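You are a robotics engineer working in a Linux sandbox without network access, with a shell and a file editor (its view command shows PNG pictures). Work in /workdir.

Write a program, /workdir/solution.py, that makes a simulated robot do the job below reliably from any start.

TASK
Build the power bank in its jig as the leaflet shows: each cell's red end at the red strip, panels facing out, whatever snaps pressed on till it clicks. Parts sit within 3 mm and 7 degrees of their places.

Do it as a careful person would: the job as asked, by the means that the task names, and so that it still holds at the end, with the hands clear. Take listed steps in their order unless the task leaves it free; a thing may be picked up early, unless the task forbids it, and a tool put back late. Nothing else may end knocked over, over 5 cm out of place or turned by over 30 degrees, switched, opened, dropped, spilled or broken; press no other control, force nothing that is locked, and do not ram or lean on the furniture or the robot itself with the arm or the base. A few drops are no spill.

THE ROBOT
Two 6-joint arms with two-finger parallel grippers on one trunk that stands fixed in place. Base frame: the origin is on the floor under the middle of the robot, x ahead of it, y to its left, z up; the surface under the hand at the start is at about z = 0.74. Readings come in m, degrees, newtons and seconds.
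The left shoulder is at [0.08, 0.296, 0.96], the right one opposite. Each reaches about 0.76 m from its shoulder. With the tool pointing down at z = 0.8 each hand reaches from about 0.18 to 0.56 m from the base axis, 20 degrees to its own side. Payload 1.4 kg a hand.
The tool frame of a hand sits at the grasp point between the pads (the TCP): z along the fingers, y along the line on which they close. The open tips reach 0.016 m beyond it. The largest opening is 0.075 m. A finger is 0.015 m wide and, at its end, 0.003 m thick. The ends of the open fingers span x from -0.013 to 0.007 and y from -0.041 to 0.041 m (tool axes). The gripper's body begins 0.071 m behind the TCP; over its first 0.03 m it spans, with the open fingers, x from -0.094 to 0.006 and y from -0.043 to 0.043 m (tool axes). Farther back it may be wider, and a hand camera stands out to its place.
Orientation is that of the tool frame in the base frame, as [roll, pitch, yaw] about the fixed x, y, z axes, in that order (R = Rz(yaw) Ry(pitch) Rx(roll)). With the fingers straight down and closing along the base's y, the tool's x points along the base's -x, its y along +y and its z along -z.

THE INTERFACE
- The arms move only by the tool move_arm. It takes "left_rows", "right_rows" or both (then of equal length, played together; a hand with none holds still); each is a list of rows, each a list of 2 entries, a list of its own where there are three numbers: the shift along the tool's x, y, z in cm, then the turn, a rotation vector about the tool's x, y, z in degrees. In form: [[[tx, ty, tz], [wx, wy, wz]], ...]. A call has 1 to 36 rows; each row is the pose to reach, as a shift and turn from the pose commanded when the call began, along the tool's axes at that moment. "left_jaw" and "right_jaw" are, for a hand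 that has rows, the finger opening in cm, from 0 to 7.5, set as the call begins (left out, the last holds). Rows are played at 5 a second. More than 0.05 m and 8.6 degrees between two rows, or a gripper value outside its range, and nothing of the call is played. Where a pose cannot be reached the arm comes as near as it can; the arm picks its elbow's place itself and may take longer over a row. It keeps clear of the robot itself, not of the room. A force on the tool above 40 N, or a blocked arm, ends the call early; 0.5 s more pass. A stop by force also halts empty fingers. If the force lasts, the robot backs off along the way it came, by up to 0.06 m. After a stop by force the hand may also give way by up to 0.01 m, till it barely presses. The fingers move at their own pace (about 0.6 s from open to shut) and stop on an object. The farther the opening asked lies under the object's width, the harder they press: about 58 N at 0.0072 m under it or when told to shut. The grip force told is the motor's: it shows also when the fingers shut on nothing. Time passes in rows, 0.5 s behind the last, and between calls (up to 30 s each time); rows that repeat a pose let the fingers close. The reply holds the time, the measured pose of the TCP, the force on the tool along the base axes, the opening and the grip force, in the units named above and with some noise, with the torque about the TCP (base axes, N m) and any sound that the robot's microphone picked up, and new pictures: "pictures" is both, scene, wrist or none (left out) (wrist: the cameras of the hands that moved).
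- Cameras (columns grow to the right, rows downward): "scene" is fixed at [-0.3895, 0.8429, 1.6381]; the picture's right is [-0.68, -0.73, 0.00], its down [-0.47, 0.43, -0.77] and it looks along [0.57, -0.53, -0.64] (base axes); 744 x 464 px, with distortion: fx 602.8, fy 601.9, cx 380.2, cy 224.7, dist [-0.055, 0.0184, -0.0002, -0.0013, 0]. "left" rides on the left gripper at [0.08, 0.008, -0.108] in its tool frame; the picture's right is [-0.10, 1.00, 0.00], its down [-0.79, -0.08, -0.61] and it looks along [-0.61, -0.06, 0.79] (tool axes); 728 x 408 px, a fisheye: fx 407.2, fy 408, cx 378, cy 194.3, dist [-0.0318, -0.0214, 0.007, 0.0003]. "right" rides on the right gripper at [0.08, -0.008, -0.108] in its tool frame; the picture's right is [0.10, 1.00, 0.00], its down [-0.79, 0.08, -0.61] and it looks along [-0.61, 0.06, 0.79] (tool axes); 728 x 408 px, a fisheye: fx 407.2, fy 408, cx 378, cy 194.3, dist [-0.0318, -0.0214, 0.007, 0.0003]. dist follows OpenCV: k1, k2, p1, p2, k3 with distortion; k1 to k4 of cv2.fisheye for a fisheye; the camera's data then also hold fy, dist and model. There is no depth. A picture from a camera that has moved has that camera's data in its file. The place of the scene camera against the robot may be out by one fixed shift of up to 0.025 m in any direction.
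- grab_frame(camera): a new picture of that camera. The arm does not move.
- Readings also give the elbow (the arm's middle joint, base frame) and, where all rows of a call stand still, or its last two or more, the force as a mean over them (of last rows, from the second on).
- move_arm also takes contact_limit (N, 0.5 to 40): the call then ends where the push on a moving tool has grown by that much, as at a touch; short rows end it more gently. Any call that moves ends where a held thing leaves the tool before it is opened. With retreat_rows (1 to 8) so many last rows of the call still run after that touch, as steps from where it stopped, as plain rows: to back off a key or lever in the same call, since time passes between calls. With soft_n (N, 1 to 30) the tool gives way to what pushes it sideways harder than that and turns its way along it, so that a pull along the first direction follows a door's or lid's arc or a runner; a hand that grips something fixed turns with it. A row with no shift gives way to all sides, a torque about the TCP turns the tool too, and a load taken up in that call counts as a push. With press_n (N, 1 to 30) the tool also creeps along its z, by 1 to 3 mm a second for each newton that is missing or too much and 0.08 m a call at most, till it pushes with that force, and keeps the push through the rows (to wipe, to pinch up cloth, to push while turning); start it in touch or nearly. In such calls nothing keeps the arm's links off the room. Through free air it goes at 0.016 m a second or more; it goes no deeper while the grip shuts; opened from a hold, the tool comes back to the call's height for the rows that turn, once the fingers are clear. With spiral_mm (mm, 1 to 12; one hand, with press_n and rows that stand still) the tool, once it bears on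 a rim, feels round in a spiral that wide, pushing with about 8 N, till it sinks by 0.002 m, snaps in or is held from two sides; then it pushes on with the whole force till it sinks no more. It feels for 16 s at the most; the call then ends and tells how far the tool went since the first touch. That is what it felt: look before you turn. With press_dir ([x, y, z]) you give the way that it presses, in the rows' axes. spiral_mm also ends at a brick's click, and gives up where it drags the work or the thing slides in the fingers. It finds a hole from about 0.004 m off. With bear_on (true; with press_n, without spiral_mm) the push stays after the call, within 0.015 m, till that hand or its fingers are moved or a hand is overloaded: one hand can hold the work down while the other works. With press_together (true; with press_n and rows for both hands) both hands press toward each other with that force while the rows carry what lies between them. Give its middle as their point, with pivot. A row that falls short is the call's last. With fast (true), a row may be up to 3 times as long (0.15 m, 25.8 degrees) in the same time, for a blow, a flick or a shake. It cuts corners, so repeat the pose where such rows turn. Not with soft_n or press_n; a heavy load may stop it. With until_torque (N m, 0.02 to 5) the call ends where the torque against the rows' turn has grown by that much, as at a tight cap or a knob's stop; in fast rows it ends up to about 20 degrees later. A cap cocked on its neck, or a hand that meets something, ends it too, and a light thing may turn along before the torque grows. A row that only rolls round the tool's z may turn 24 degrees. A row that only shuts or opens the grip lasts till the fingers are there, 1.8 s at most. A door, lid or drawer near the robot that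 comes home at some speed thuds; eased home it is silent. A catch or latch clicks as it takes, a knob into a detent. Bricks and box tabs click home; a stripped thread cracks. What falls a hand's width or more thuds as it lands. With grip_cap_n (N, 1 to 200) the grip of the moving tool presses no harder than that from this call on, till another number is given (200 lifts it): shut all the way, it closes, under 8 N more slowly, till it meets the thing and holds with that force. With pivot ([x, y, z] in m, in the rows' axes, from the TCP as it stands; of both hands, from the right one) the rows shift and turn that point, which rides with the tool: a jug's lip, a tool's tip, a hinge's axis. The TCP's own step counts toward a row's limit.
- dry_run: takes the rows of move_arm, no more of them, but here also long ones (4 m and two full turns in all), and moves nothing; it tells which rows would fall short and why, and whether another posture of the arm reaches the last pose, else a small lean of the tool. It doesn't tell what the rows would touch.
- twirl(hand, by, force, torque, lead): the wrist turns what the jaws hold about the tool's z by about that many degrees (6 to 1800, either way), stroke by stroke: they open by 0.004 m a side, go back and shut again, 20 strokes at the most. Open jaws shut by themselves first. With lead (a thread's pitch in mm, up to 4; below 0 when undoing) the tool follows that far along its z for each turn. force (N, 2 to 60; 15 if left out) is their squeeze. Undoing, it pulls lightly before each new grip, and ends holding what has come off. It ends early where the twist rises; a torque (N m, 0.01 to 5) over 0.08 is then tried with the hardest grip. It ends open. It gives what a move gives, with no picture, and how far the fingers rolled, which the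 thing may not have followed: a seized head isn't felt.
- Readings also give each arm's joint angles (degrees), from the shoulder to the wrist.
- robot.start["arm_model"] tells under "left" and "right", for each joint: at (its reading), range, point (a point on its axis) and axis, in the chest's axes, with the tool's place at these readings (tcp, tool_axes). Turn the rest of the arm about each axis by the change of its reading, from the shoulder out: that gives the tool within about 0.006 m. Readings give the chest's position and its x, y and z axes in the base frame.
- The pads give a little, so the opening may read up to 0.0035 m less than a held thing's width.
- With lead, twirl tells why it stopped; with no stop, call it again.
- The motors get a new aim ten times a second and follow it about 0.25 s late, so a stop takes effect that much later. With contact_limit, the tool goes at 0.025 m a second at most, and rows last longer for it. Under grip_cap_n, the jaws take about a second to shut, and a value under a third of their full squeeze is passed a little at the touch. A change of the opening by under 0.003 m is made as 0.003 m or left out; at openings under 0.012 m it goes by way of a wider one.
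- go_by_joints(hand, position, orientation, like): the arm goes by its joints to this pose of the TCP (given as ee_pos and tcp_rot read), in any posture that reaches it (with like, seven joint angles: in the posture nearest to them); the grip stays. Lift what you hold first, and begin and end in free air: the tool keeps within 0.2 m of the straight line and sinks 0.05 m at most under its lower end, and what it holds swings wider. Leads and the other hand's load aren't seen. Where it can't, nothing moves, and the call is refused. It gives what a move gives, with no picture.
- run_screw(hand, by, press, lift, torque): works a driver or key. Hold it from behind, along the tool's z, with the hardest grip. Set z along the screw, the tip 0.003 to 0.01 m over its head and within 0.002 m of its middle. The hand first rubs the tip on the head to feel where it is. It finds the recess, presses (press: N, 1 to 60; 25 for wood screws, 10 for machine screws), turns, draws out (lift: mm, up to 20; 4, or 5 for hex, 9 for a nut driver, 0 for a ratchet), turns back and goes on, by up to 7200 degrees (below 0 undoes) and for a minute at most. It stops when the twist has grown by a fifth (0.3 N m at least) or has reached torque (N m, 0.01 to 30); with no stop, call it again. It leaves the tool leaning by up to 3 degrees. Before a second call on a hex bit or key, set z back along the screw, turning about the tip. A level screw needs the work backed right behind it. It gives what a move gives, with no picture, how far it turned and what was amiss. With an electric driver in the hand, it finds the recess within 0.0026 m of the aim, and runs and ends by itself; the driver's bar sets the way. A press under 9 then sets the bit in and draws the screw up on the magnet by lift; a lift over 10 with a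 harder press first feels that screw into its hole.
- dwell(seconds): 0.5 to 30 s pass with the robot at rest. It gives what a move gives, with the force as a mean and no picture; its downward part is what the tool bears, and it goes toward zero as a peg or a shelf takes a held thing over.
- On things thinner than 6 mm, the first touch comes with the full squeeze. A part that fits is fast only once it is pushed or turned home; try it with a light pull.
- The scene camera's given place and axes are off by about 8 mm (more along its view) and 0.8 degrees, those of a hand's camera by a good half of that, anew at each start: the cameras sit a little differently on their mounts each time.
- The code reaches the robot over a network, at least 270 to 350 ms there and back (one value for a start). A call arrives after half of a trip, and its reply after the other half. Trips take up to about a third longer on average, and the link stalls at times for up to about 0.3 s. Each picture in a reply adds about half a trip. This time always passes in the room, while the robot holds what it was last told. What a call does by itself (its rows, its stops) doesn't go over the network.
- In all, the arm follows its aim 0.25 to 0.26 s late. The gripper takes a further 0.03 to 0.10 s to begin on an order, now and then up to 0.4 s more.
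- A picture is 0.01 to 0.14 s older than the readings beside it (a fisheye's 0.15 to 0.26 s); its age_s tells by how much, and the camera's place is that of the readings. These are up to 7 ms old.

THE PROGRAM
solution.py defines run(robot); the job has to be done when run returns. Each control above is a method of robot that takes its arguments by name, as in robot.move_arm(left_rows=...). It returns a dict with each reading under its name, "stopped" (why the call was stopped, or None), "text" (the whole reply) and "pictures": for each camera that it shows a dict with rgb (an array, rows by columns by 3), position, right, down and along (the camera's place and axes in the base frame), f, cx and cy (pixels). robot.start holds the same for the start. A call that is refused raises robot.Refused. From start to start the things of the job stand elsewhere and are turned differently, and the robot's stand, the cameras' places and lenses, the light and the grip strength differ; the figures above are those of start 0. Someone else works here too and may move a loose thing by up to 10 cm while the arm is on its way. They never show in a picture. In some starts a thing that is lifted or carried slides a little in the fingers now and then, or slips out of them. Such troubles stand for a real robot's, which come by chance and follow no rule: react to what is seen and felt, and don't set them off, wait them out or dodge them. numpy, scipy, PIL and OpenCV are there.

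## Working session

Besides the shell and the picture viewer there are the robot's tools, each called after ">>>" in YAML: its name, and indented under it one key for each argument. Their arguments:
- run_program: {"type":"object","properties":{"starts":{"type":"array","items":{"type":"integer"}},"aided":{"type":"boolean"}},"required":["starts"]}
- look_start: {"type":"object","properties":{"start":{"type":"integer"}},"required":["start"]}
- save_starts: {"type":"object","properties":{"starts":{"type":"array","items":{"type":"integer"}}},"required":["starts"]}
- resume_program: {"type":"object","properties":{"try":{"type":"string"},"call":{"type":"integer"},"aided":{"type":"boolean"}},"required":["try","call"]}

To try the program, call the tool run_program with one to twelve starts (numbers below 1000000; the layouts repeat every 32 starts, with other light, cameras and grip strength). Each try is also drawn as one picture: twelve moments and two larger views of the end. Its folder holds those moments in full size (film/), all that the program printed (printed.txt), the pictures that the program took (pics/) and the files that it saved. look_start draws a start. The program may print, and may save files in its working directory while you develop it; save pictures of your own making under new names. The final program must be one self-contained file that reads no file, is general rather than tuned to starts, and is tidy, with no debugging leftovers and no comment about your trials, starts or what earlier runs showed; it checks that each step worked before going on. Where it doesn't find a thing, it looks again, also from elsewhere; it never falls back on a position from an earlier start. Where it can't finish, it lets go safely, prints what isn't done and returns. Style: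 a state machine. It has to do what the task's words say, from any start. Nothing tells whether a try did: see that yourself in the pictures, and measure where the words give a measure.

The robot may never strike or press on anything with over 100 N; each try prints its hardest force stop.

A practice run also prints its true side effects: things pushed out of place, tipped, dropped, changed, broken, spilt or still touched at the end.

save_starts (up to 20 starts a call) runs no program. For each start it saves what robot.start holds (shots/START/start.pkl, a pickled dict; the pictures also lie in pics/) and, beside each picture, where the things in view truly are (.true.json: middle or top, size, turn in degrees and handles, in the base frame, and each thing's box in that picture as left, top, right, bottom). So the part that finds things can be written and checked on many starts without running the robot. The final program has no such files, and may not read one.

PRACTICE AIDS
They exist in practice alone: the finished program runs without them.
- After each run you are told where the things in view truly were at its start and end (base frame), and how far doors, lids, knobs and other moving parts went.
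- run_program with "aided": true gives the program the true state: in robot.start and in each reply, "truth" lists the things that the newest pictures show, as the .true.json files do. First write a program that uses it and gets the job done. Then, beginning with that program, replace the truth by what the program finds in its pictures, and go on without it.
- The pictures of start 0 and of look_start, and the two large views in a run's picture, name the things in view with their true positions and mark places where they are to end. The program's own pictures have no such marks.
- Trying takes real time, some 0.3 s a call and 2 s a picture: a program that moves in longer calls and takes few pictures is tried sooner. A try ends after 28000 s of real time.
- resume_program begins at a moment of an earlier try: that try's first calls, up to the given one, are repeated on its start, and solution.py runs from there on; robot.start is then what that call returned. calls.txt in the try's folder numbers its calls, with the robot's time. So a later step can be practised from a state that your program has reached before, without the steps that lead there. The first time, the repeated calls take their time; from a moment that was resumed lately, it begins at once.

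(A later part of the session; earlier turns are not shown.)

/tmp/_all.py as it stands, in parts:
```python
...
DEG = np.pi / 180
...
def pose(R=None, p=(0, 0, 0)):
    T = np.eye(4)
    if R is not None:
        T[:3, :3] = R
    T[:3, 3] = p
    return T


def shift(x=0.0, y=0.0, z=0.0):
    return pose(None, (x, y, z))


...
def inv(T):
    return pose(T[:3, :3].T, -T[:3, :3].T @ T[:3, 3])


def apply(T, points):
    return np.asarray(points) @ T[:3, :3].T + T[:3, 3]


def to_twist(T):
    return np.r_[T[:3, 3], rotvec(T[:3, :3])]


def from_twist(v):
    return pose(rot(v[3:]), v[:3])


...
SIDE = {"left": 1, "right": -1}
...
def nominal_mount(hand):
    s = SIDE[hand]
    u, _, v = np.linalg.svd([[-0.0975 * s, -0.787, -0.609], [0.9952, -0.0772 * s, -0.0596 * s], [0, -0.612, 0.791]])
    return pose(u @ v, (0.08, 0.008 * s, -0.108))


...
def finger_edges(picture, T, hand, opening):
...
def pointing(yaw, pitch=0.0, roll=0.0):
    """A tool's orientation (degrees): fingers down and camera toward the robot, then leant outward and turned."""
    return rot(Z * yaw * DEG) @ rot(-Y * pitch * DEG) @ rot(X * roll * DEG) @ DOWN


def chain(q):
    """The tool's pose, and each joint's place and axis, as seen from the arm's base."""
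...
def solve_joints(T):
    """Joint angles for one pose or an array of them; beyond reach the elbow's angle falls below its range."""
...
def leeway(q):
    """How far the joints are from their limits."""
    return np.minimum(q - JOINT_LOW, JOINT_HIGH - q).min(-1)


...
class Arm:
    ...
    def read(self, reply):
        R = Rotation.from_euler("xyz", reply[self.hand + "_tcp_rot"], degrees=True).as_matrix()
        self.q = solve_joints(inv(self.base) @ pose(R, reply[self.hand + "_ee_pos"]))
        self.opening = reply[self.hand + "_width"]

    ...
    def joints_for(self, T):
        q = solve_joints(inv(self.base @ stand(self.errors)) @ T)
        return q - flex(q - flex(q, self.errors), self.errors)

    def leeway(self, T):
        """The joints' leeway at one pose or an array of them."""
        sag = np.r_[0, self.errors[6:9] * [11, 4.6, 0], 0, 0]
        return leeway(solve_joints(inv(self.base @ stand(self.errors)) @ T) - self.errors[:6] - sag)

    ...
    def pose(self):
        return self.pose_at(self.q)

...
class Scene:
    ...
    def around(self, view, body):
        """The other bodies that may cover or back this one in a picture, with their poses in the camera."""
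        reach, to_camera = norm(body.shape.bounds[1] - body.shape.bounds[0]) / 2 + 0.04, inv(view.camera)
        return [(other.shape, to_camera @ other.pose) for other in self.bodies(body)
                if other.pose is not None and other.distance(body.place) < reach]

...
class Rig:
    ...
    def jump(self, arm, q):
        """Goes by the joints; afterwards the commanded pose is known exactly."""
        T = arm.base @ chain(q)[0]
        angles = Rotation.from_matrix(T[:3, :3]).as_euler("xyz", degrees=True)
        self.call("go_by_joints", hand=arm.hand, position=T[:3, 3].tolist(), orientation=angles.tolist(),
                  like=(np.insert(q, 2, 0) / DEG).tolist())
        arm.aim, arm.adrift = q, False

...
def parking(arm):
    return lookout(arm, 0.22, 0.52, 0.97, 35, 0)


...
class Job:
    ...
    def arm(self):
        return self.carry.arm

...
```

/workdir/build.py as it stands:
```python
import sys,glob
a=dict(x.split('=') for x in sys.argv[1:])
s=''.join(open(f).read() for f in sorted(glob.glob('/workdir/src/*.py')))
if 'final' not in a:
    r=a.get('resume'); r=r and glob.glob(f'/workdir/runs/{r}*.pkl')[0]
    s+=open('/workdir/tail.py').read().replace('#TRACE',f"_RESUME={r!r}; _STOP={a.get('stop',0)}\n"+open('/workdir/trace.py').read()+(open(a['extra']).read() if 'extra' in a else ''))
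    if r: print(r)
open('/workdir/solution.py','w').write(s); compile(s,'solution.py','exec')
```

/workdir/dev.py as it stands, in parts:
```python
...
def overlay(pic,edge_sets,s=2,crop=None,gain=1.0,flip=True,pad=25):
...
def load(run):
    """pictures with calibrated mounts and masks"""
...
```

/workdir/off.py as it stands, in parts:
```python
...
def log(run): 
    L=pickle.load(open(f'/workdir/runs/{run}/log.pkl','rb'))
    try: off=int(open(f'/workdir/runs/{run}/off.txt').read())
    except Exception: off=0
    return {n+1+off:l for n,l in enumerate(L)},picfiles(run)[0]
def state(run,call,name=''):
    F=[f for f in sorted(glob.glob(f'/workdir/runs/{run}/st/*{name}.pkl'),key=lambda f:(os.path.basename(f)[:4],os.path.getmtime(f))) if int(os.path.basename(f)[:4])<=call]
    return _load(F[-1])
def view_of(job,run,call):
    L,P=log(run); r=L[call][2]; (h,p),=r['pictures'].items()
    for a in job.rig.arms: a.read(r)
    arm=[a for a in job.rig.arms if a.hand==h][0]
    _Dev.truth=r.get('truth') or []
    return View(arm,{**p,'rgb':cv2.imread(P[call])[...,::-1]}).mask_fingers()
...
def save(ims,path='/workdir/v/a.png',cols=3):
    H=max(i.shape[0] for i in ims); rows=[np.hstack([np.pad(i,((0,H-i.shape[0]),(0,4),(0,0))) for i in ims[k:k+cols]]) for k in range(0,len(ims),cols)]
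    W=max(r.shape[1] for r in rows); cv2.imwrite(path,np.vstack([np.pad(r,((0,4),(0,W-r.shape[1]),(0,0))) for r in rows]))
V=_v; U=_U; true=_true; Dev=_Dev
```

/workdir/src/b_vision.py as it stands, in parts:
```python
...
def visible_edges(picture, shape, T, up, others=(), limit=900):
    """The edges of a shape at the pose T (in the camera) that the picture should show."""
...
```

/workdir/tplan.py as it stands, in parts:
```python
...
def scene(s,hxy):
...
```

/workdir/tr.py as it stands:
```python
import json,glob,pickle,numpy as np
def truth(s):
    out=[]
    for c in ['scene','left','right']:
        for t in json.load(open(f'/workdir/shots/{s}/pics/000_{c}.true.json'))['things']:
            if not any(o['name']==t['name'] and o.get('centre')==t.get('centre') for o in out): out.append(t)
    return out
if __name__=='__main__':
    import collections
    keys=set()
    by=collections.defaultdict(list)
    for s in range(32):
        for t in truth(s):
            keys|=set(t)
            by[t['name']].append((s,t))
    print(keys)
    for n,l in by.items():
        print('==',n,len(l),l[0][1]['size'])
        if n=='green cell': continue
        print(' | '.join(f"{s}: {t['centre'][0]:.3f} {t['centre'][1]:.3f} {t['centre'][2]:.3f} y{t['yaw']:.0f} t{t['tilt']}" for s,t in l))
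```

```bash
cd /workdir; f(){ grep -v "fit \|settle\|reexam\|CHOOSE\|grip \|gauge" runs/018_start$1/trace.txt | cut -c1-125 | sed 's/ mean.*//; s/(est.*//'; }; f 17 | grep -v "measure\|peek\|after press\|heard" | head -70; echo; grep -v "settle" runs/018_start16/trace.txt | sed -n '/CHOOSE display/,$p' | grep -v "fit \|reexam" | cut -c1-125 | sed 's/ mean.*//; s/(est.*//' | head -75
```

```text
[14] overview 468.3 -10.5 740.0 trays 2 missing [] 29s
[15] inspect circuit board right cost 0.6 final roll 0 pitch -1 at 9 0 14 open 42.4 true 472 -308 761 y-90 t0 
[27]   hop 0.0 -0.0 -> -0.2 1.0 -1.6 -0.1 p=0.95
[31]   check 0.49 0.77 d -0.2 0.8 -0.2 0.1 -0.9 -0.2 true 473 -90 758 y-90 t0 
[31] DONE 7 left
[33] inspect display right cost 0.5 final roll -1 pitch 9 at -1 0 15 open 41.0 true 337 -338 747 y-177 t0 
[45]   hop 0.0 -0.0 -> 0.0 -0.0 1.3 -0.2 p=0.80
[46]   press True 0.2 -0.1 1.0 -0.1
[51] DONE 6 left
[52] inspect lamp panel right cost 1.2 final roll -1 pitch 29 at 0 -5 19 open 17.6 true 472 -193 760 y-90 t0 
[64]   hop 0.0 -0.0 -> -3.3 1.5 11.0 0.3 p=0.00
[65]   hop 0.0 -0.2 -> -0.2 1.1 3.4 0.2 p=0.99
[69]   check 0.77 0.68 d -0.1 -0.7 0.8 0.5 -0.5 0.8 true 473 94 761 y-89 t0 
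[69] DONE 5 left
[70] inspect port panel right cost 0.3 final roll -1 pitch 0 at 0 0 18 open 17.6 true 472 -243 760 y-90 t0 
[85]   hop 0.0 -0.0 -> -0.8 3.2 19.1 -0.1 p=0.00
[86]   hop -0.0 -0.2 -> 2.0 -1.8 20.0 -0.1 p=0.00
[87]   hop -0.0 -3.4 -> 0.8 -3.2 20.3 -0.1 p=0.00
[88]   hop -0.0 -3.4 -> 1.4 -4.1 20.3 -0.1 p=0.00
[89]   hop -0.0 -3.4 -> -0.7 -5.3 9.6 -0.0 p=0.86
[94]   check 0.54 0.56 d 0.2 -1.6 2.0 -1.1 0.2 -0.3 true 471 -114 761 y-90 t0 
[94] DONE 4 left
[96] inspect bar right cost 0.1 final roll 15 pitch 5 at 1 0 14 open 26.0 true 595 -314 758 y-90 t0 
[112]   hop 0.0 -0.0 -> -0.6 -0.7 1.9 0.2 p=0.31
[113]   press True -0.5 -0.3 0.4 0.2
[118] DONE 3 left
[122] inspect bar right cost 0.4 final roll -12 pitch 13 at -13 0 14 open 26.0 true 547 -314 758 y-90 t0 
[137]   hop 0.0 -0.0 -> 0.2 2.3 2.1 0.1 p=0.04
[138]   hop -0.8 -0.1 -> -1.7 0.7 1.5 0.3 p=0.02
[139]   hop -1.0 -0.2 -> -1.5 0.2 1.6 0.3 p=0.01
[140]   hop -0.8 -0.3 -> -1.1 0.2 1.4 0.2 p=0.01
[141]   hop -1.2 -0.3 -> -1.9 0.9 0.3 0.2 p=0.09
[141] ** insert -> bring setbacks 0.5 true 489 9 772 y-90 t2 
[146]   hop -1.5 -0.7 -> -1.3 1.7 1.7 -0.0 p=0.00
[147]   hop -1.5 -0.5 -> -1.1 -0.1 1.5 -0.1 p=0.00
[148]   hop -2.0 -0.5 -> -2.0 -0.1 2.0 -0.1 p=0.00
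[149]   hop -1.1 -1.1 -> -0.8 -2.1 1.2 -0.2 p=0.00
[150]   hop -1.1 -0.9 -> -0.3 0.0 0.5 -0.3 p=0.04
[150] ** insert -> bring setbacks 1.0 true 489 9 772 y-90 t1 
[155]   hop -1.1 -0.9 -> -0.8 0.2 -0.2 -0.2 p=0.52
[156]   press True -0.3 -0.0 -1.5 -0.1
[161] DONE 2 left
[162] inspect lid right cost 4.8 DETOUR roll 15 pitch -21 at -4 0 23 open 28.5 true 625 -34 762 y88 t0 
[170] ** take -> choose setbacks 1 true 625 -34 762 y88 t0 
[173] inspect lid right cost 5.4 DETOUR roll -21 pitch 26 at -5 0 24 open 28.5 true 625 -34 762 y88 t0 
[184] ** take -> choose setbacks 2 true 626 -34 762 y88 t0 
[188] inspect lid left cost 6.1 DETOUR roll 21 pitch 32 at 16 0 23 open 28.5 true 626 -34 762 y88 t0 
[197] ** take -> choose setbacks 3 true 627 -34 762 y89 t0 
[198] inspect lid left cost 6.8 DETOUR roll -20 pitch -27 at 15 0 23 open 28.5 true 627 -34 762 y89 t0 
[209] ** take -> choose setbacks 4 true 626 -34 762 y89 t0 
[211] inspect lid right cost 6.7 DETOUR roll 20 pitch -7 at -1 0 23 open 28.5 true 626 -34 762 y89 t0 
[222] ** take -> choose setbacks 5 true 628 -34 762 y89 t0 
[223] inspect lid right cost 7.4 DETOUR roll 15 pitch -34 at -6 0 22 open 28.5 true 628 -34 762 y89 t0 
[241] inspect lid left cost 0.3 final roll 0 pitch 13 at -3 0 23 open 28.5 true 296 53 762 y-40 t0 
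[254]   hop -0.0 -0.0 -> -0.6 0.1 0.2 0.3 p=0.88
[256]   press True -0.7 -1.2 -1.0 0.3
[261] DONE 1 left
[262]    !! left hand out of reach, approached as far as the arm can: row 18 (row 18: the arm would meet the robot's body; sh
[262] ** HALTED a pose is out of reach
[262] ** recover -> choose setbacks 1 true 294 -250 745 y168 t0 
[267]    !! right hand out of reach, approached as far as the arm can: row 12 (row 12: the arm would meet the robot's body; s
[267] ** HALTED a pose is out of reach
[267] ** recover -> choose setbacks 2 true 294 -250 745 y168 t0 
[272]    !! left hand out of reach, approached as far as the arm can: row 19 (row 19: the arm would meet the robot's body; sh
[272] ** HALTED a pose is out of reach
[272] ** recover -> choose setbacks 3 true 294 -250 745 y168 t0 
[275]    !! left hand out of reach, approached as far as the arm can: row 25 (row 25: the arm would meet the robot's body; sh
[275] ** HALTED a pose is out of reach
[275] ** recover -> choose setbacks 4 true 294 -250 745 y168 t0 
[278]    !! left hand out of reach, approached as far as the arm can: row 15 (row 15: the arm would meet the robot's body; sh

[92] CHOOSE display right cost 5.8 DETOUR roll 7 pitch -14 at 14 -0 5 open 41.0 t=252 3s
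[94] inspect display right cost 6.0 DETOUR roll 1 pitch 1 at 12 -0 1 open 35.4 true 422 -473 747 y-49 t90 
[103]   grip 0.0 -> 26.0 F 57.1
[104]    gauge d 1.2 0.1 1.3 0.4 -0.2 -0.3 true 422 -473 789 y-60 t90 
[108]   grip 37.8 -> 37.8 F 0.0
[109] CHOOSE display right cost 2.2 final roll 0 pitch -45 at 10 -0 11 open 41.0 t=300 0s
[110]    !! stopped in row 6 (right hand): the arm was blocked (arm near the robot's body); the commanded pose is now the mea
[110] ** HALTED stopped in row 6 (right hand): the arm was blocked (arm near the robot's body); the commanded pose is now the
[110] ** recover -> choose setbacks 1.5 true 263 -157 747 y-149 t90 
[110] CHOOSE display right cost 4.4 final roll 0 pitch -37 at 11 -0 10 open 41.0 t=302 3s
[113]    !! right hand out of reach, approached as far as the arm can: row 2 (row 2: the arm would meet the robot's body; sho
[113] ** HALTED a pose is out of reach
[113] ** recover -> choose setbacks 2.5 true 263 -157 747 y-149 t90 
[113] CHOOSE display left cost 4.7 DETOUR roll 0 pitch 45 at 11 0 10 open 41.0 t=309 3s
[117] inspect display left cost 5.1 DETOUR roll 0 pitch 45 at 11 0 10 open 41.0 true 263 -157 747 y-149 t90 
[121]   grip 0.0 -> 25.6 F 56.9
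[122]    gauge d 1.4 0.1 -0.5 0.1 -0.1 0.3 true 263 -156 788 y-178 t90 
[127]   grip 37.6 -> 37.6 F 0.1
[128] CHOOSE display left cost 0.4 final roll 0 pitch 5 at 2 -0 12 open 41.0 t=360 0s
[130] inspect display left cost 0.6 final roll 0 pitch 16 at 3 -0 15 open 41.0 true 291 235 747 y119 t0 
[137]   grip 0.0 -> 25.8 F 57.0
[138]    gauge d -1.3 -0.1 1.5 0.4 0.2 0.3 true 291 234 791 y118 t0 
[139]    gauge d 0.0 -0.0 -0.0 0.0 -0.0 -0.0 
[139]   measure True 1.1 0.7 18.4 -0.3 true 422 -83 782 y89 t0 
[143]    gauge d 0.0 -0.0 -0.0 0.0 0.0 -0.0 
[143]   measure True 0.0 -0.2 4.5 -0.3 true 421 -82 769 y89 t0 
[144]   hop -0.0 -0.0 -> 0.4 0.2 0.8 -0.4 p=0.68
[145]    !! heard: snap
[145]   press True 0.0 0.6 0.8 -0.5
[146]   after press true 421 -82 764 y89 t0 
[148]   grip 37.8 -> 37.8 F 0.0
[150]   peek true 421 -81 764 y89 t0 
[150] DONE 6 left
[150] CHOOSE lamp panel right cost 0.7 final roll -1 pitch 22 at 0 -4 19 open 17.6 t=408 0s
[152] inspect lamp panel right cost 0.7 final roll -2 pitch 21 at 0 -4 19 open 17.6 true 394 -198 760 y-78 t0 
[156]   grip 0.0 -> 2.8 F 57.2
[157]    gauge d -1.0 2.9 2.0 1.2 0.6 1.4 true 393 -197 802 y-78 t3 
[158]    gauge d -0.3 -0.2 0.3 0.3 -0.2 0.7 
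[158]   measure True 2.0 1.3 27.5 1.0 true 423 90 787 y-91 t2 
[161]    gauge d -0.2 -0.2 0.2 0.3 -0.2 0.4 
[161]   measure True 0.6 0.8 18.3 0.7 true 422 91 778 y-92 t1 
[162]   hop 0.0 -0.0 -> -1.7 0.9 11.8 0.4 p=0.00
[163]   hop 0.1 -0.6 -> -1.0 -0.4 11.7 0.1 p=0.00
[164]   hop 0.1 -0.6 -> 0.6 -2.2 11.4 0.1 p=0.00
[165]   hop 0.1 -0.6 -> -0.8 -0.3 12.0 -0.0 p=0.00
[166]   hop 0.2 -0.7 -> 0.8 -2.6 12.3 0.0 p=0.00
[166] ** insert -> bring setbacks 0.5 true 418 91 772 y-92 t2 
[167]    gauge d 0.0 -0.0 -0.0 0.0 -0.0 0.0 
[167]   measure True -2.7 -1.8 28.4 0.3 true 420 94 788 y-92 t2 
[171]    gauge d 0.0 -0.0 -0.0 -0.0 0.0 -0.0 
[171]   measure True 0.1 -1.7 13.7 0.2 true 421 91 773 y-92 t2 
[172]   hop 0.2 -0.6 -> -1.5 0.8 11.7 0.2 p=0.00
[173]   hop 0.2 -0.7 -> 1.9 -2.6 11.9 0.2 p=0.00
[174]   hop 0.2 -0.6 -> -1.8 2.0 12.1 0.0 p=0.00
[175]   hop 0.2 -0.9 -> 2.1 -2.7 11.8 0.1 p=0.00
[176]   hop 0.1 -0.7 -> -1.9 1.2 11.6 0.1 p=0.00
[176] ** insert -> bring setbacks 1.0 true 424 93 772 y-93 t1 
[177]    gauge d 0.0 -0.0 -0.0 0.0 -0.0 0.0 
[177]   measure True -1.0 0.8 30.1 0.1 true 423 92 790 y-93 t1 
[180]    gauge d 0.0 -0.0 -0.0 0.0 0.0 -0.0 
[180]   measure True 0.2 -0.7 18.6 0.2 true 422 91 778 y-93 t2 
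[181]   hop 0.2 -0.7 -> -2.0 1.4 12.4 0.2 p=0.00
[182]   hop 0.2 -0.7 -> -2.3 1.0 12.3 0.2 p=0.00
[183]   hop 0.2 -0.7 -> 2.5 -3.7 11.6 0.2 p=0.00
[184]   hop 0.2 -0.7 -> -1.7 0.7 11.3 0.3 p=0.00
[185]   hop 0.2 -0.7 -> -1.6 1.0 11.6 0.2 p=0.00
[185] ** insert -> bring setbacks 1.5 true 424 93 771 y-92 t1 
[186]    gauge d 0.0 -0.0 -0.0 0.0 -0.0 0.0 
[186]   measure True -2.1 1.1 28.9 0.2 true 424 93 789 y-92 t1 
[189]    gauge d 0.0 -0.0 -0.0 -0.0 0.0 0.0 
[189]   measure True -0.1 -1.0 16.2 0.3 true 422 91 776 y-93 t2 
[190]   hop 0.2 -0.7 -> -1.5 0.7 11.3 0.3 p=0.00
[191]   hop 0.2 -0.7 -> 1.5 -2.6 11.2 0.4 p=0.00
[192]   hop 0.2 -0.6 -> -1.4 0.1 10.7 0.4 p=0.00
[193]   hop 0.2 -0.6 -> 1.6 -2.1 10.8 0.4 p=0.00
```

```bash
cd /workdir; cat > t.py <<'E'
from off import *
run=sys.argv[1]; a,b=int(sys.argv[2]),int(sys.argv[3])
j=state(run,a-1,'insert'); arm=j.arm; L=log(run)[0]; h=arm.hand
C=chain(arm.aim)[0]
for c in range(a,b):
    name,k,r=L[c]; rows=k[h+'_rows']
    Ts=[C@from_twist(np.r_[np.array(t)/100,np.array(w)*DEG]) for t,w in rows]; C=Ts[-1]
    arm.read(r); qa=solve_joints(C)
    print(c,len(rows),'cmd',V((C@shift(z=.02))[:3,3]*1e3),'meas',V((chain(arm.q)[0]@shift(z=.02))[:3,3]*1e3),'dq',V((arm.q-qa)/DEG,2),'F',r[h+'_contact_force'], 'z',V([T[2,3]*1e3-C[2,3]*1e3 for T in Ts],0) if c==a+1 else '')
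E
python3 t.py 018_start16 172 177; python3 t.py 018_start16 181 186;  python3 t.py 018_start3 125 130; python3 t.py 018_start1 66 70
```

```text
172 11 cmd 366.8 388.3 -201.8 meas 367.1 391.3 -188.9 dq 0.23 -0.93 -1.06 1.38 0.12 -0.00 F [-0.6, 0.5, 2.6] z 
173 11 cmd 365.8 387.3 -201.8 meas 363.7 388.0 -188.7 dq 0.25 -0.97 -1.14 2.23 0.07 -0.04 F [0.1, 1.9, 4.6] z 11 19 19 19 16 14 11 8 5 3 0
174 11 cmd 367.0 388.3 -201.8 meas 368.2 391.6 -188.5 dq 0.19 -0.86 -1.28 1.43 0.16 0.12 F [-0.5, 1.2, 2.6] z 
175 11 cmd 365.2 387.1 -201.8 meas 363.7 387.7 -188.8 dq 0.19 -0.56 -1.93 2.80 0.08 0.12 F [2.7, 3.0, 6.9] z 
176 11 cmd 366.4 388.3 -201.8 meas 367.5 391.7 -189.0 dq 0.18 -0.98 -0.94 1.11 0.09 0.05 F [-0.4, 1.1, 3.8] z 
181 8 cmd 366.4 390.8 -201.8 meas 367.4 392.7 -188.2 dq 0.03 -1.24 -0.62 1.17 -0.08 -0.12 F [2.8, 6.1, 3.7] z 
182 11 cmd 365.2 389.5 -201.9 meas 367.0 393.0 -188.4 dq 0.09 -1.28 -0.48 0.67 -0.01 -0.07 F [3.3, 5.6, 3.1] z 11 19 19 19 16 14 11 8 5 3 0
183 11 cmd 364.2 388.0 -201.9 meas 362.4 388.3 -189.1 dq 0.14 -0.96 -1.09 2.19 -0.06 -0.06 F [3.3, 6.0, 6.8] z 
184 11 cmd 365.9 389.4 -201.8 meas 366.7 392.4 -189.4 dq 0.13 -1.15 -0.51 0.83 -0.07 -0.15 F [-3.5, -4.9, 3.7] z 
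185 11 cmd 365.1 388.2 -201.9 meas 367.0 392.2 -189.1 dq 0.12 -0.84 -1.20 1.08 -0.04 -0.10 F [2.7, 3.1, 4.7] z 
125 8 cmd 373.7 307.8 -208.6 meas 373.2 305.1 -197.2 dq -0.17 -1.23 -0.17 1.62 0.04 -0.30 F [2.9, 2.3, 5.4] z 
126 11 cmd 374.5 309.2 -208.6 meas 376.5 308.9 -198.5 dq -0.16 -1.10 -0.20 0.82 0.01 -0.27 F [-4.4, -3.5, 2.7] z 11 19 19 19 16 14 11 8 5 3 0
127 11 cmd 373.5 308.7 -208.6 meas 373.3 307.8 -197.8 dq 0.01 -1.20 -0.11 1.23 0.16 -0.11 F [-4.5, -4.4, 3.2] z 
128 11 cmd 374.4 308.7 -208.6 meas 376.8 307.8 -199.0 dq -0.23 -0.94 -0.39 0.92 0.08 -0.14 F [-6.8, -6.0, 2.9] z 
129 11 cmd 373.2 308.8 -208.6 meas 374.3 307.7 -197.2 dq -0.11 -1.42 0.17 0.90 0.16 -0.12 F [5.5, 7.0, 4.1] z 
66 8 cmd 410.4 -104.9 -204.2 meas 411.0 -106.5 -192.8 dq -0.10 -0.99 -0.90 1.76 0.15 -0.32 F [0.9, -0.8, 4.5] z 
67 11 cmd 409.6 -104.7 -204.3 meas 408.6 -105.7 -192.5 dq -0.09 -0.84 -1.17 2.38 0.13 -0.11 F [2.0, -0.7, 4.2] z 11 19 19 19 16 14 11 8 5 3 0
68 11 cmd 410.4 -105.1 -204.2 meas 410.8 -107.0 -193.3 dq -0.16 -0.98 -0.81 1.65 0.15 -0.09 F [3.3, -0.5, 1.1] z 
69 11 cmd 409.9 -104.6 -204.3 meas 411.3 -105.6 -200.0 dq -0.01 -0.17 -0.74 0.77 0.15 -0.14 F [5.0, -1.1, 0.1] z 
```

```bash
cd /workdir; grep -h '!!' runs/018_start1[67]/trace.txt | grep -v heard | cut -c1-330 | head -5; sed -n '/CHOOSE lid/,/DONE 1/p' runs/018_start17/trace.txt | grep "grip" | cut -c1-60 | tr '\n' ';'; echo; grep "CHOOSE button" runs/018_start17/trace.txt | cut -c1-100;  sed -n '/CHOOSE port/,/DONE 4/p' runs/018_start17/trace.txt | grep -v "settle\|hop" | cut -c1-130; cat > t.py <<'E'
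from off import *
ims=[]
for run,cs in [('018_start16',(157,158,161)),('018_start17',None)]:
    tr=open(f'runs/{run}/trace.txt').read()
    if not cs:
        tr=tr[tr.index('CHOOSE port'):]; cs=[int(l[1:l.index(']')]) for l in tr.split('\n') if 'gauge d' in l][:3]
    for c in cs:
        j=state(run,cs[0],'bring') if c==cs[0] else state(run,cs[2],'insert'); v=view_of(j,run,c); a=v.arm; j.part.pose=a.held
        ims.append(overlay(v,[visible_edges(v,j.part.shape,inv(a.grasp@a.mount),np.zeros(3),j.scene.around(v,j.part)).pixels],1.6,True,1.5,pad=45))
save(ims,cols=6)
E
python3 t.py
```

```text
[110]    !! stopped in row 6 (right hand): the arm was blocked (arm near the robot's body); the commanded pose is now the measured one
[113]    !! right hand out of reach, approached as far as the arm can: row 2 (row 2: the arm would meet the robot's body; short by 0.002 m and 5.0 degrees)
[298]    !! right hand out of reach, approached as far as the arm can: row 19 (row 19: the arm would meet the robot's body; short by 0.01 m and 0.0 degrees)
[301]    !! right hand out of reach, approached as far as the arm can: row 6 (row 6: the arm would meet the robot's body; short by 0.01 m and 0.0 degrees)
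[304]    !! right hand out of reach, approached as far as the arm can: row 6 (row 6: the arm would meet the robot's body; short by 0.01 m and 0.0 degrees)
[168]   grip 0.0 -> 15.6 F 60.0;[169]   grip 28.5 -> 28.6 F 0.0;[182]   grip 0.0 -> 15.8 F 60.5;[183]   grip 28.5 -> 28.8 F 0.0;[195]   grip 0.0 -> 16.0 F 59.9;[196]   grip 28.5 -> 28.0 F 0.0;[207]   grip 0.0 -> 16.2 F 59.5;[208]   grip 28.5 -> 28.2 F 0.1;[220]   grip 0.0 -> 16.0 F 59.8;[221]   grip 28.5 -> 28.8 F 0.1;[232]   grip 0.0 -> 15.4 F 60.3;[238]   grip 25.6 -> 25.6 F 0.0;[245]   grip 0.0 -> 13.2 F 60.2;[259]   grip 25.2 -> 25.2 F 0.1;
[261] CHOOSE button left cost 1.7 final roll 1 pitch 49 at 10 0 12 open 28.7 t=692 0s
[262] CHOOSE button right cost 2.7 final roll -4 pitch 41 at 12 0 10 open 28.7 t=697 0s
[267] CHOOSE button left cost 2.8 final roll -1 pitch -42 at 10 -0 12 open 28.7 t=714 0s
[272] CHOOSE button left cost 4.2 final roll 1 pitch 49 at 10 0 12 open 28.7 t=733 1s
[275] CHOOSE button left cost 5.2 final roll -1 pitch -34 at 12 -0 10 open 28.7 t=743 1s
[278] CHOOSE button right cost 5.2 final roll -4 pitch 41 at 12 0 10 open 28.7 t=751 1s
[283] CHOOSE button left cost 5.9 final roll -4 pitch 34 at 14 0 10 open 28.7 t=768 1s
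[288] CHOOSE button left cost 7.5 final roll -1 pitch -42 at 10 -0 12 open 28.7 t=786 1s
[292] CHOOSE button right cost 7.5 final roll 1 pitch 34 at 13 0 9 open 28.7 t=799 1s
[297] CHOOSE button left cost 8.1 final roll 1 pitch 49 at 10 0 12 open 28.7 t=818 1s
[302] CHOOSE button right cost 9.2 final roll -4 pitch 49 at 10 0 12 open 28.7 t=835 1s
[69] CHOOSE port panel right cost 0.3 final roll 1 pitch 0 at 0 0 18 open 17.6 t=189 0s
[70]     fit housing 0.67 n900 d -0.8 1.6 0.5 0.0 0.3 0.0
[70]     fit tray 0.57 n877 d -0.6 0.1 0.0 -0.1 0.3 0.0
[70]   reexamine 0.54 0.69 d 2.8 -2.9 4.1 -0.5 -2.2 0.0 
[70]   reexamine 0.49 0.69 d 2.9 -8.2 7.2 2.1 -2.0 -0.3 
[70] inspect port panel right cost 0.3 final roll -1 pitch 0 at 0 0 18 open 17.6 true 472 -243 760 y-90 t0 (est 463.4 -244.5 771.3
[78]   grip 0.0 -> 2.8 F 60.2
[79]     fit part 0.40 n43 d -0.4 1.4 -0.9 0.6 2.9 1.1
[79]    gauge d -0.4 1.4 -0.9 0.6 2.9 1.1 true 471 -244 801 y-90 t4 (est 462.8 -243.5 810.0)
[80]     fit part 0.42 n43 d -0.0 0.7 -0.1 -0.1 0.6 -0.0
[80]     fit part 0.67 n29 d -0.0 3.5 0.6 -0.2 0.5 -0.3
[80]    gauge d -0.0 0.7 -0.1 -0.1 0.6 -0.0 
[80]     fit housing 0.67 n900 d -1.2 1.1 -0.2 0.1 0.2 0.1
[80]   measure True -0.6 -0.4 28.7 0.1 true 478 -113 781 y-91 t2 (est 470.8 -112.2 789.3)
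[84]     fit part 0.67 n39 d 0.1 2.7 0.7 1.0 -0.3 -0.1
[84]    gauge d 0.1 2.7 0.7 1.0 -0.3 -0.1 
[84]     fit housing 0.69 n900 d -1.7 0.1 -0.3 0.1 0.2 0.3
[84]   measure True -0.0 4.5 20.4 -0.1 true 481 -113 772 y-91 t1 (est 474.9 -112.1 780.8)
[92]   grip 14.8 -> 14.6 F 0.1
[94]     fit housing 0.67 n900 d -0.9 -0.9 0.3 -0.2 0.2 -0.2
[94]   check 0.54 0.56 d 0.2 -1.6 2.0 -1.1 0.2 -0.3 true 471 -114 761 y-90 t0 (est 467.5 -112.9 762.9)
[94] DONE 4 left
```

View /workdir/v/a.png

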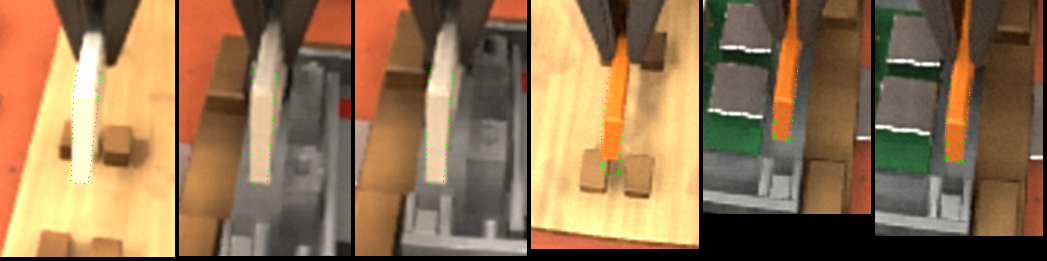

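```bash
cd /workdir; cat > t.py <<'E'
from off import *
ims=[]
run='018_start16'
for c in (157,161):
    j=state(run,157,'bring') if c==157 else state(run,161,'insert'); v=view_of(j,run,c); a=v.arm; j.part.pose=a.held
    G=j.kinds['lamp panel'].grasps.poses[j.carry.index]; print(V(to_twist(inv(G)@a.grasp)*U), V(to_twist(inv(nominal_mount(a.hand))@a.mount)*U,2))
    t=to_twist(inv(G)@a.grasp)
    for g in (a.grasp,G@from_twist(t*[1,0,1,0,1,0])):
        ims.append(overlay(v,[visible_edges(v,j.part.shape,inv(g@a.mount),np.zeros(3),j.scene.around(v,j.part)).pixels,finger_edges(v.__class__.__mro__[1]({'rgb':v.rgb,'f':v.focal[0],'fy':v.focal[1],'cx':v.centre[0],'cy':v.centre[1],'dist':v.dist}),inv(a.mount),a.hand,a.opening).pixels[-0:][:0]],5,True,1.0 if c==157 else 1.5,pad=22))
save(ims,cols=6)
E
python3 t.py
```

```text
2.3 -0.7 0.5 1.1 1.0 1.0 -0.38 -2.55 1.42 0.22 0.42 -0.23
2.0 -1.2 1.0 1.0 1.5 2.2 -0.38 -2.55 1.42 0.22 0.42 -0.23
```

View /workdir/v/a.png

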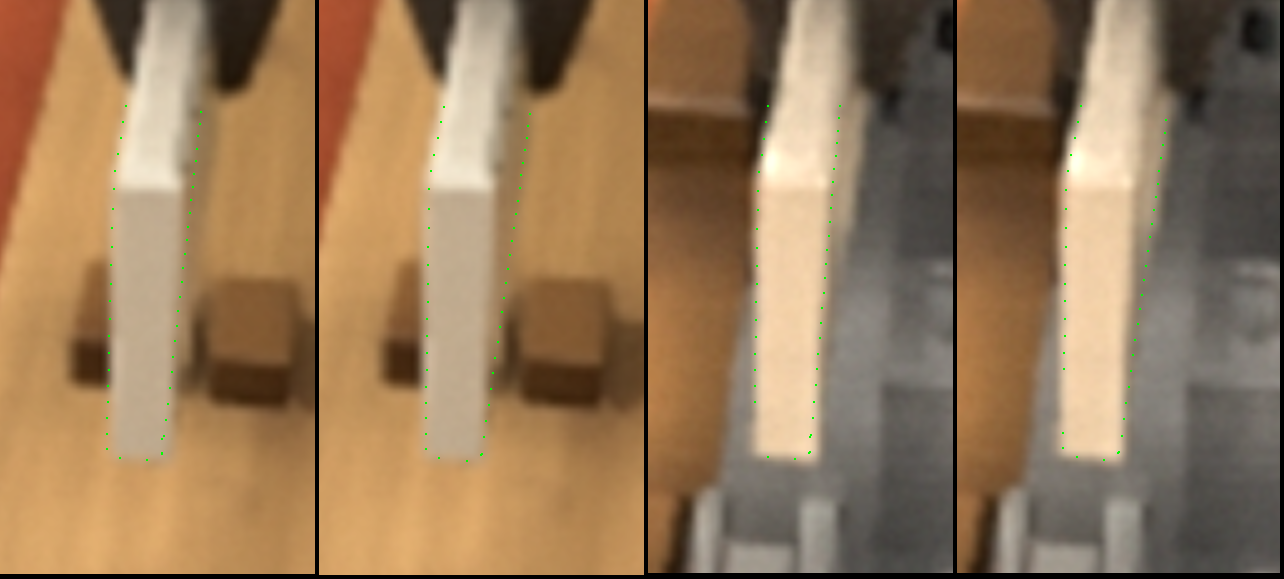

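```bash
cd /workdir; cat > t.py <<'E'
from off import *
import re
for run in ('018_start16','018_start17'):
    L=log(run)[0]
    for c,(name,k,r) in L.items():
        if "robot's body" in r['text']:
            h='left' if 'left_rows' in k else 'right'
            T=pose(Rotation.from_euler('xyz',r[h+'_tcp_rot'],degrees=True).as_matrix(),r[h+'_ee_pos'])
            cam=apply(T,[.08,.008*SIDE[h],-.108]); q=solve_joints(inv(shift(.06,.3*SIDE[h],.96))@T); pl=chain(q)[1]+[.06,.3*SIDE[h],.96]
            print(run[-2:],c,h,'tcp',V(T[:3,3]*1e3,0),'cam',V(cam*1e3,0),'wrist',V(pl[3]*1e3,0),'|',V(pl[4]*1e3,0),'q',V(q/DEG,0),re.findall(r'short by[^)]*',r['text'])[:1])
E
python3 t.py; python3 - <<'E'
from tr import truth
from collections import Counter
C=Counter()
for s in range(32):
    for t in truth(s):
        if t['tilt'] and 'green cell'!=t['name']: C[t['name'],t['tilt']]+=1
print(C)
print(sorted((round(t['centre'][0],3),round(t['centre'][1],2),t['name'][-7:],t['tilt'],s) for s in range(32) for t in truth(s) if t['centre'][0]<0.235))
E
cat treach.py | head -30
```

```text
16 110 right tcp 265 -166 820 cam 302 -194 947 wrist 245 -62 1036 | 235 -75 964 q 52 21 125 47 14 -64 []
16 113 right tcp 265 -166 821 cam 301 -194 947 wrist 245 -62 1036 | 235 -75 964 q 52 21 125 47 14 -64 ['short by 0.002 m and 5.0 degrees']
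16 298 right tcp 279 -7 794 cam 167 -7 869 wrist 259 -9 1039 | 265 0 965 q 56 30 111 31 18 57 ['short by 0.01 m and 0.0 degrees']
16 301 right tcp 280 -6 794 cam 168 -6 869 wrist 259 -9 1039 | 266 1 966 q 56 30 111 31 18 57 ['short by 0.01 m and 0.0 degrees']
16 304 right tcp 280 -7 794 cam 168 -7 869 wrist 259 -11 1039 | 266 -1 966 q 55 29 111 30 18 57 ['short by 0.01 m and 0.0 degrees']
17 262 left tcp 302 -232 848 cam 175 -191 868 wrist 208 -186 1063 | 217 -217 997 q -73 64 44 47 -38 -48 ['short by 0.003 m and 1.0 degrees']
17 267 right tcp 288 -254 833 cam 160 -228 868 wrist 193 -236 1054 | 225 -220 990 q 26 -15 158 8 28 30 ['short by 0.009 m and 2.0 degrees']
17 272 left tcp 295 -240 853 cam 284 -234 987 wrist 149 -190 1017 | 154 -214 948 q -80 63 56 42 -38 111 ['short by 0.021 m and 3.0 degrees']
17 275 left tcp 274 -240 857 cam 156 -178 872 wrist 170 -195 1064 | 177 -228 998 q -77 63 45 45 -42 -36 ['short by 0.009 m and 9.0 degrees']
17 278 left tcp 288 -214 864 cam 261 -129 965 wrist 158 -198 1051 | 163 -224 982 q -79 64 46 49 -36 49 ['short by 0.002 m and 6.0 degrees']
17 283 right tcp 288 -254 835 cam 161 -227 869 wrist 193 -236 1056 | 225 -220 991 q 26 -15 158 8 28 30 ['short by 0.007 m and 2.0 degrees']
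17 288 left tcp 280 -256 831 cam 156 -221 872 wrist 217 -192 1058 | 226 -222 991 q -72 68 36 51 -27 -60 ['short by 0.01 m and 0.0 degrees']
17 292 left tcp 292 -218 859 cam 273 -137 966 wrist 162 -199 1047 | 167 -225 978 q -78 65 45 49 -34 55 ['short by 0.001 m and 4.0 degrees']
17 297 right tcp 286 -252 821 cam 162 -231 869 wrist 203 -251 1050 | 236 -239 985 q 19 -13 158 7 17 28 ['short by 0.013 m and 0.0 degrees']
17 302 left tcp 323 -227 852 cam 191 -202 864 wrist 219 -177 1061 | 230 -210 996 q -72 62 48 43 -41 -55 ['short by 0.007 m and 1.0 degrees']
17 307 right tcp 297 -269 842 cam 169 -237 869 wrist 193 -239 1056 | 228 -223 993 q 25 -15 158 6 32 27 ['short by 0.003 m and 1.0 degrees']
Counter({('charge display', 90): 2, ('red lamp button', 90): 1, ('red lamp button', 15): 1})
[(0.198, 0.21, 'en cell', 0, 14), (0.205, 0.28, 'en cell', 0, 18), (0.215, 0.13, 'en cell', 0, 18), (0.22, 0.4, 'en cell', 0, 19), (0.222, 0.27, 'en cell', 0, 8), (0.226, 0.37, 'en cell', 0, 16), (0.227, -0.31, 'display', 0, 4), (0.228, -0.4, ' button', 0, 16), (0.23, 0.25, 'en cell', 0, 25)]
from tplan import *
KN={0:(.42,.09),1:(.47,.09),2:(.47,.04),6:(.52,.04),9:(.52,.04),13:(.47,-.01),16:(.42,-.01),17:(.47,-.01),20:(.52,.09),24:(.42,.09),25:(.42,-.01),30:(.42,.09)}
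def hguess(s):
    if s in KN: return KN[s]
    T=truth(s); g=lambda n:[t['centre'] for t in T if t['name']==n][0]
    r,b,l=g('red contact strip'),g('green circuit board'),g('power bank lid')
    x=min(np.median([r[0]-.11,b[0]+.005,l[0]-.115]),l[0]-.095); y=np.median([r[1]-.31,b[1]+.31,l[1]])
    return min((.42,.47,.52),key=lambda v:abs(v-x)),min((-.01,.04,.09),key=lambda v:abs(v-y))
def desc(pl,c,T):
    if not np.isfinite(c.cost):
        return 'X'+''.join(a.hand[0] for a in pl.arms if np.isfinite(pl.seating[a]).any())
    G=pl.kind.grasps.poses[c.index]; roll=abs(np.arcsin(c.pick[2,1]))/DEG
    return f'{c.arm.hand[0]}{c.cost:.0f}'+(f'r{roll:.0f}' if roll>1 else '')
if __name__=='__main__':
  for s in map(int,sys.argv[1:]):
    S,g=scene(s,hguess(s)); o=[]; t=time.time()
    for k in ['red','black','cell','board','display','lamp','port','bar','lid','button']:
        l=[]
        for p,seat in zip(g(k),K[k].seats):
            pl=Planner(S,p,seat)
            if k=='cell' and (p.t['tilt'] or 1): l.append(''.join(a.hand[0] for a in pl.arms if np.isfinite(pl.seating[a]).any()))
            else: l.append(desc(pl,pl.direct(p.pose,pl.arms),p.pose))
            p.seat=seat; S.refresh()
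        o.append(k[:3]+' '+','.join(l))
    print(s,hguess(s),' '.join(o),f'{time.time()-t:.0f}s',flush=True)
```

View /workdir/runs/018_start17/film.png

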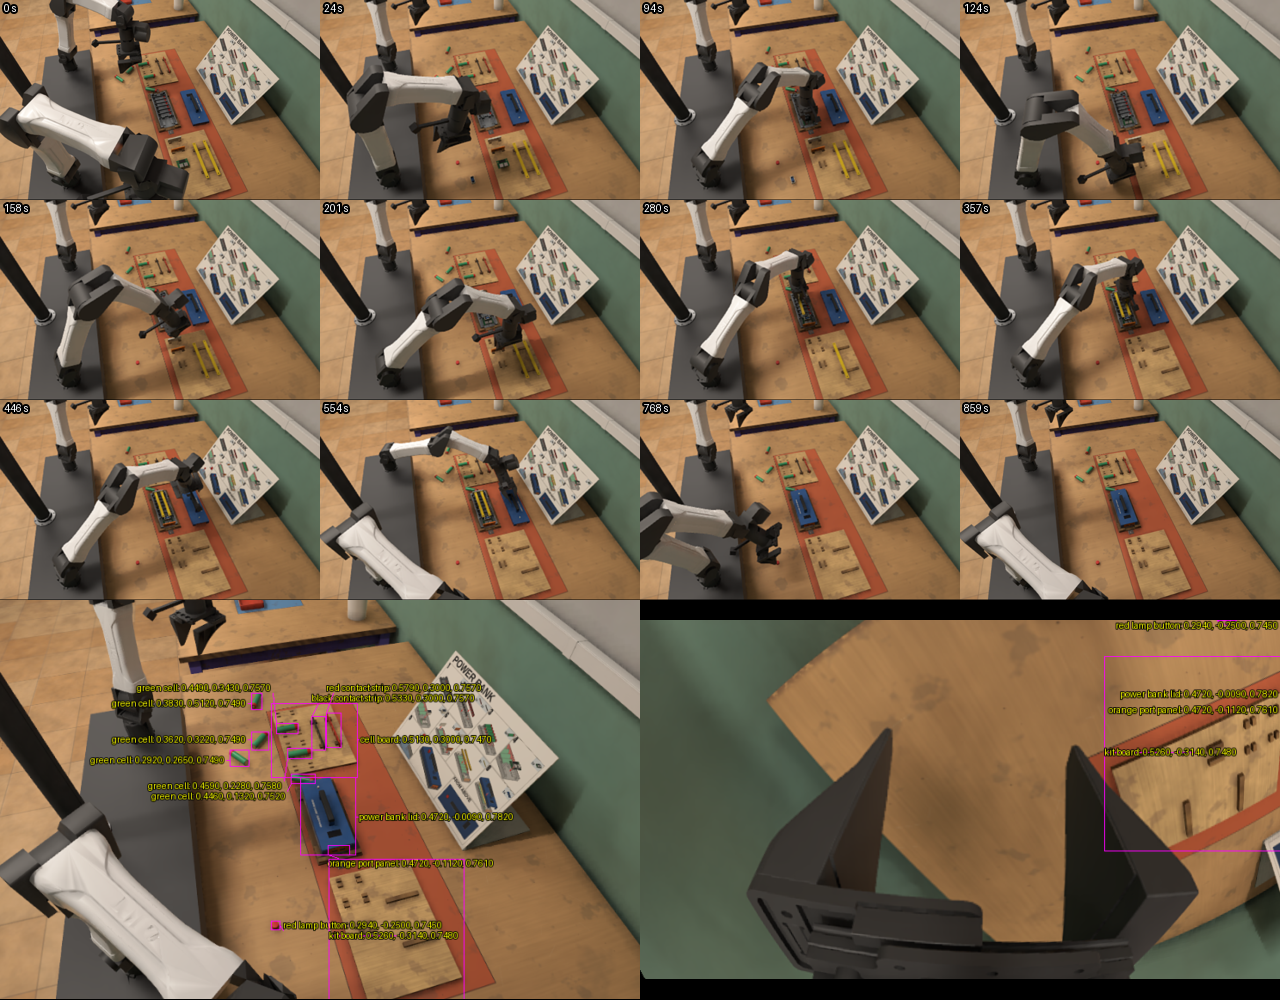

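```bash
cd /workdir; cat > ex/body.py <<'E'
def _setup(job):
    rig=job.rig; rng=np.random.default_rng(0); out=[]
    for arm in sorted(rig.arms, key=lambda arm: -abs(arm.pose[1, 3])): rig.jump(arm, arm.joints_for(parking(arm)))
    arm=rig.arms[1]
    for home,ys,n in (((.33,-.3,.88),(-.56,-.1),450),((.35,-.05,.88),(-.2,.2),450),((.35,.12,.88),(.05,.3),250)):
        rig.jump(arm,arm.joints_for(pose(pointing(20 if home[1]>-.2 else 0),home))); k=0
        while k<n:
            T=pose(pointing(rng.uniform(-150,150),rng.uniform(-42,48),rng.normal()*8),(rng.uniform(.18,.36),rng.uniform(*ys),rng.uniform(.75,.9)))
            q=solve_joints(inv(arm.base)@T)
            if leeway(q)<2*DEG: continue
            k+=1; t=to_twist(inv(chain(arm.aim)[0])@chain(q)[0])
            try: r=rig.robot._r.dry_run(right_rows=[[(t[:3]*100).tolist(),(t[3:]/DEG).tolist()]]); txt=r['text']
            except Exception as e: txt='REFUSED '+str(e)
            out.append((T,q,txt))
    _pk.dump(out,open('body.pkl','wb')); job.overview=job.report; raise SystemExit
E
sed -i 's/; job.overview=job.report; raise SystemExit/; job.run=lambda s:None/' ex/body.py; python3 build.py extra=ex/body.py
```

```text
(no output)
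```

>>> run_program:
  starts: [17]
  aided: true

```text
start 17: the program ran to its end; ended at 452 s after 1155 calls; force stops 0; side effects: none; picture: runs/019_start17/film.png
truly, at the start (base frame, m): black contact strip middle [0.533, 0.3, 0.757], turned -90.0 degrees; red contact strip middle [0.579, 0.3, 0.757], turned -90.0 degrees; white lamp panel middle [0.472, -0.193, 0.76], turned -90.0 degrees; orange port panel middle [0.472, -0.243, 0.76], turned -90.0 degrees; green circuit board middle [0.472, -0.308, 0.761], turned -90.0 degrees; green cell middle [0.383, 0.512, 0.749], turned 155.0 degrees; green cell middle [0.292, 0.265, 0.749], turned 33.0 degrees; green cell middle [0.449, 0.343, 0.757], turned -89.0 degrees; green cell middle [0.362, 0.322, 0.749], turned -43.0 degrees; green cell middle [0.459, 0.228, 0.758], turned -90.0 degrees; green cell middle [0.446, 0.132, 0.752], turned -119.0 degrees; charge display middle [0.337, -0.338, 0.747], turned -177.0 degrees; yellow cell bar middle [0.547, -0.314, 0.758], turned -90.0 degrees; yellow cell bar middle [0.595, -0.314, 0.758], turned -90.0 degrees; power bank lid middle [0.625, -0.034, 0.762], turned 88.0 degrees; red lamp button middle [0.294, -0.25, 0.745], turned 168.0 degrees
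truly, at the end (base frame, m): black contact strip middle [0.533, 0.3, 0.757], turned -90.0 degrees; red contact strip middle [0.579, 0.3, 0.757], turned -90.0 degrees; white lamp panel middle [0.472, -0.193, 0.76], turned -90.0 degrees; orange port panel middle [0.472, -0.243, 0.76], turned -90.0 degrees; green circuit board middle [0.472, -0.308, 0.761], turned -90.0 degrees; green cell middle [0.383, 0.512, 0.749], turned 155.0 degrees; green cell middle [0.292, 0.265, 0.749], turned 33.0 degrees; green cell middle [0.449, 0.343, 0.757], turned -89.0 degrees; green cell middle [0.362, 0.322, 0.749], turned -43.0 degrees; green cell middle [0.459, 0.228, 0.758], turned -90.0 degrees; green cell middle [0.446, 0.132, 0.752], turned -119.0 degrees; charge display middle [0.337, -0.338, 0.747], turned -177.0 degrees; yellow cell bar middle [0.547, -0.314, 0.758], turned -90.0 degrees; yellow cell bar middle [0.595, -0.314, 0.758], turned -90.0 degrees; power bank lid middle [0.625, -0.034, 0.762], turned 88.0 degrees; red lamp button middle [0.294, -0.25, 0.745], turned 168.0 degrees
```

```bash
cd /workdir; cat > t.py <<'E'
from off import *
from collections import Counter
import re
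D=pickle.load(open('runs/019_start17/body.pkl','rb'))
print(Counter(re.sub(r'[-\d.]+','#',d[2])[:170] for d in D).most_common(6))
T=np.array([d[0] for d in D]); Q=np.array([d[1] for d in D]); bad=np.array(['body' in d[2] for d in D]); print(bad.mean())
base=np.array([.06,-.3,.96])
cam=T[:,:3,3]+T[:,:3,:3]@[.08,-.008,-.108]; PL=np.array([chain(q)[1]+base for q in Q])
def panel(P,a,b,r):
    im=np.full((380,380,3),255,np.uint8)
    for p,k in zip(P,bad): cv2.circle(im,(int((p[0]-r[0])/(r[1]-r[0])*380),int(380-(p[1]-r[2])/(r[3]-r[2])*380)),2,(0,0,255) if k else (0,150,0),-1)
    cv2.putText(im,f'{a} {r[0]}..{r[1]} / {b} {r[2]}..{r[3]}',(2,12),0,.42,(0,0,0)); return im
save([panel(cam[:,[0,2]],'camx','z',(.05,.45,.75,1.05)),panel(PL[:,4][:,:2],'wristx','y',(0,.5,-.6,.4)),panel(Q[:,[3,5]]/DEG,'q4','q6',(-90,90,-120,120)),panel(Q[:,[1,2]]/DEG,'q2','q3',(-60,90,20,180))],cols=4)
E
python3 t.py
```

```text
[('every row is in reach', 927), ("right hand would fall short: row # (row #: the arm would meet the robot's body; short by # m and # degrees; no clear posture reaches the last pose from here; it does with", 121), ("right hand would fall short: row # (row #: the arm would meet the robot's body; short by # m and # degrees; no clear posture reaches the last pose from here)", 80), ('right hand would fall short: row # (row #: joint # at its end (# is at the shoulder); short by # m and # degrees; another posture of the arm reaches the last pose)', 15), ("right hand would fall short: row # (row #: the arm would meet the robot's body; short by # m and # degrees; another posture of the arm reaches the last pose)", 3), ('right hand would fall short: row # (row #: joint # at its end (# is at the shoulder); short by # m and # degrees; no clear posture reaches the last pose from here; it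 doe', 3)]
0.17739130434782607
```

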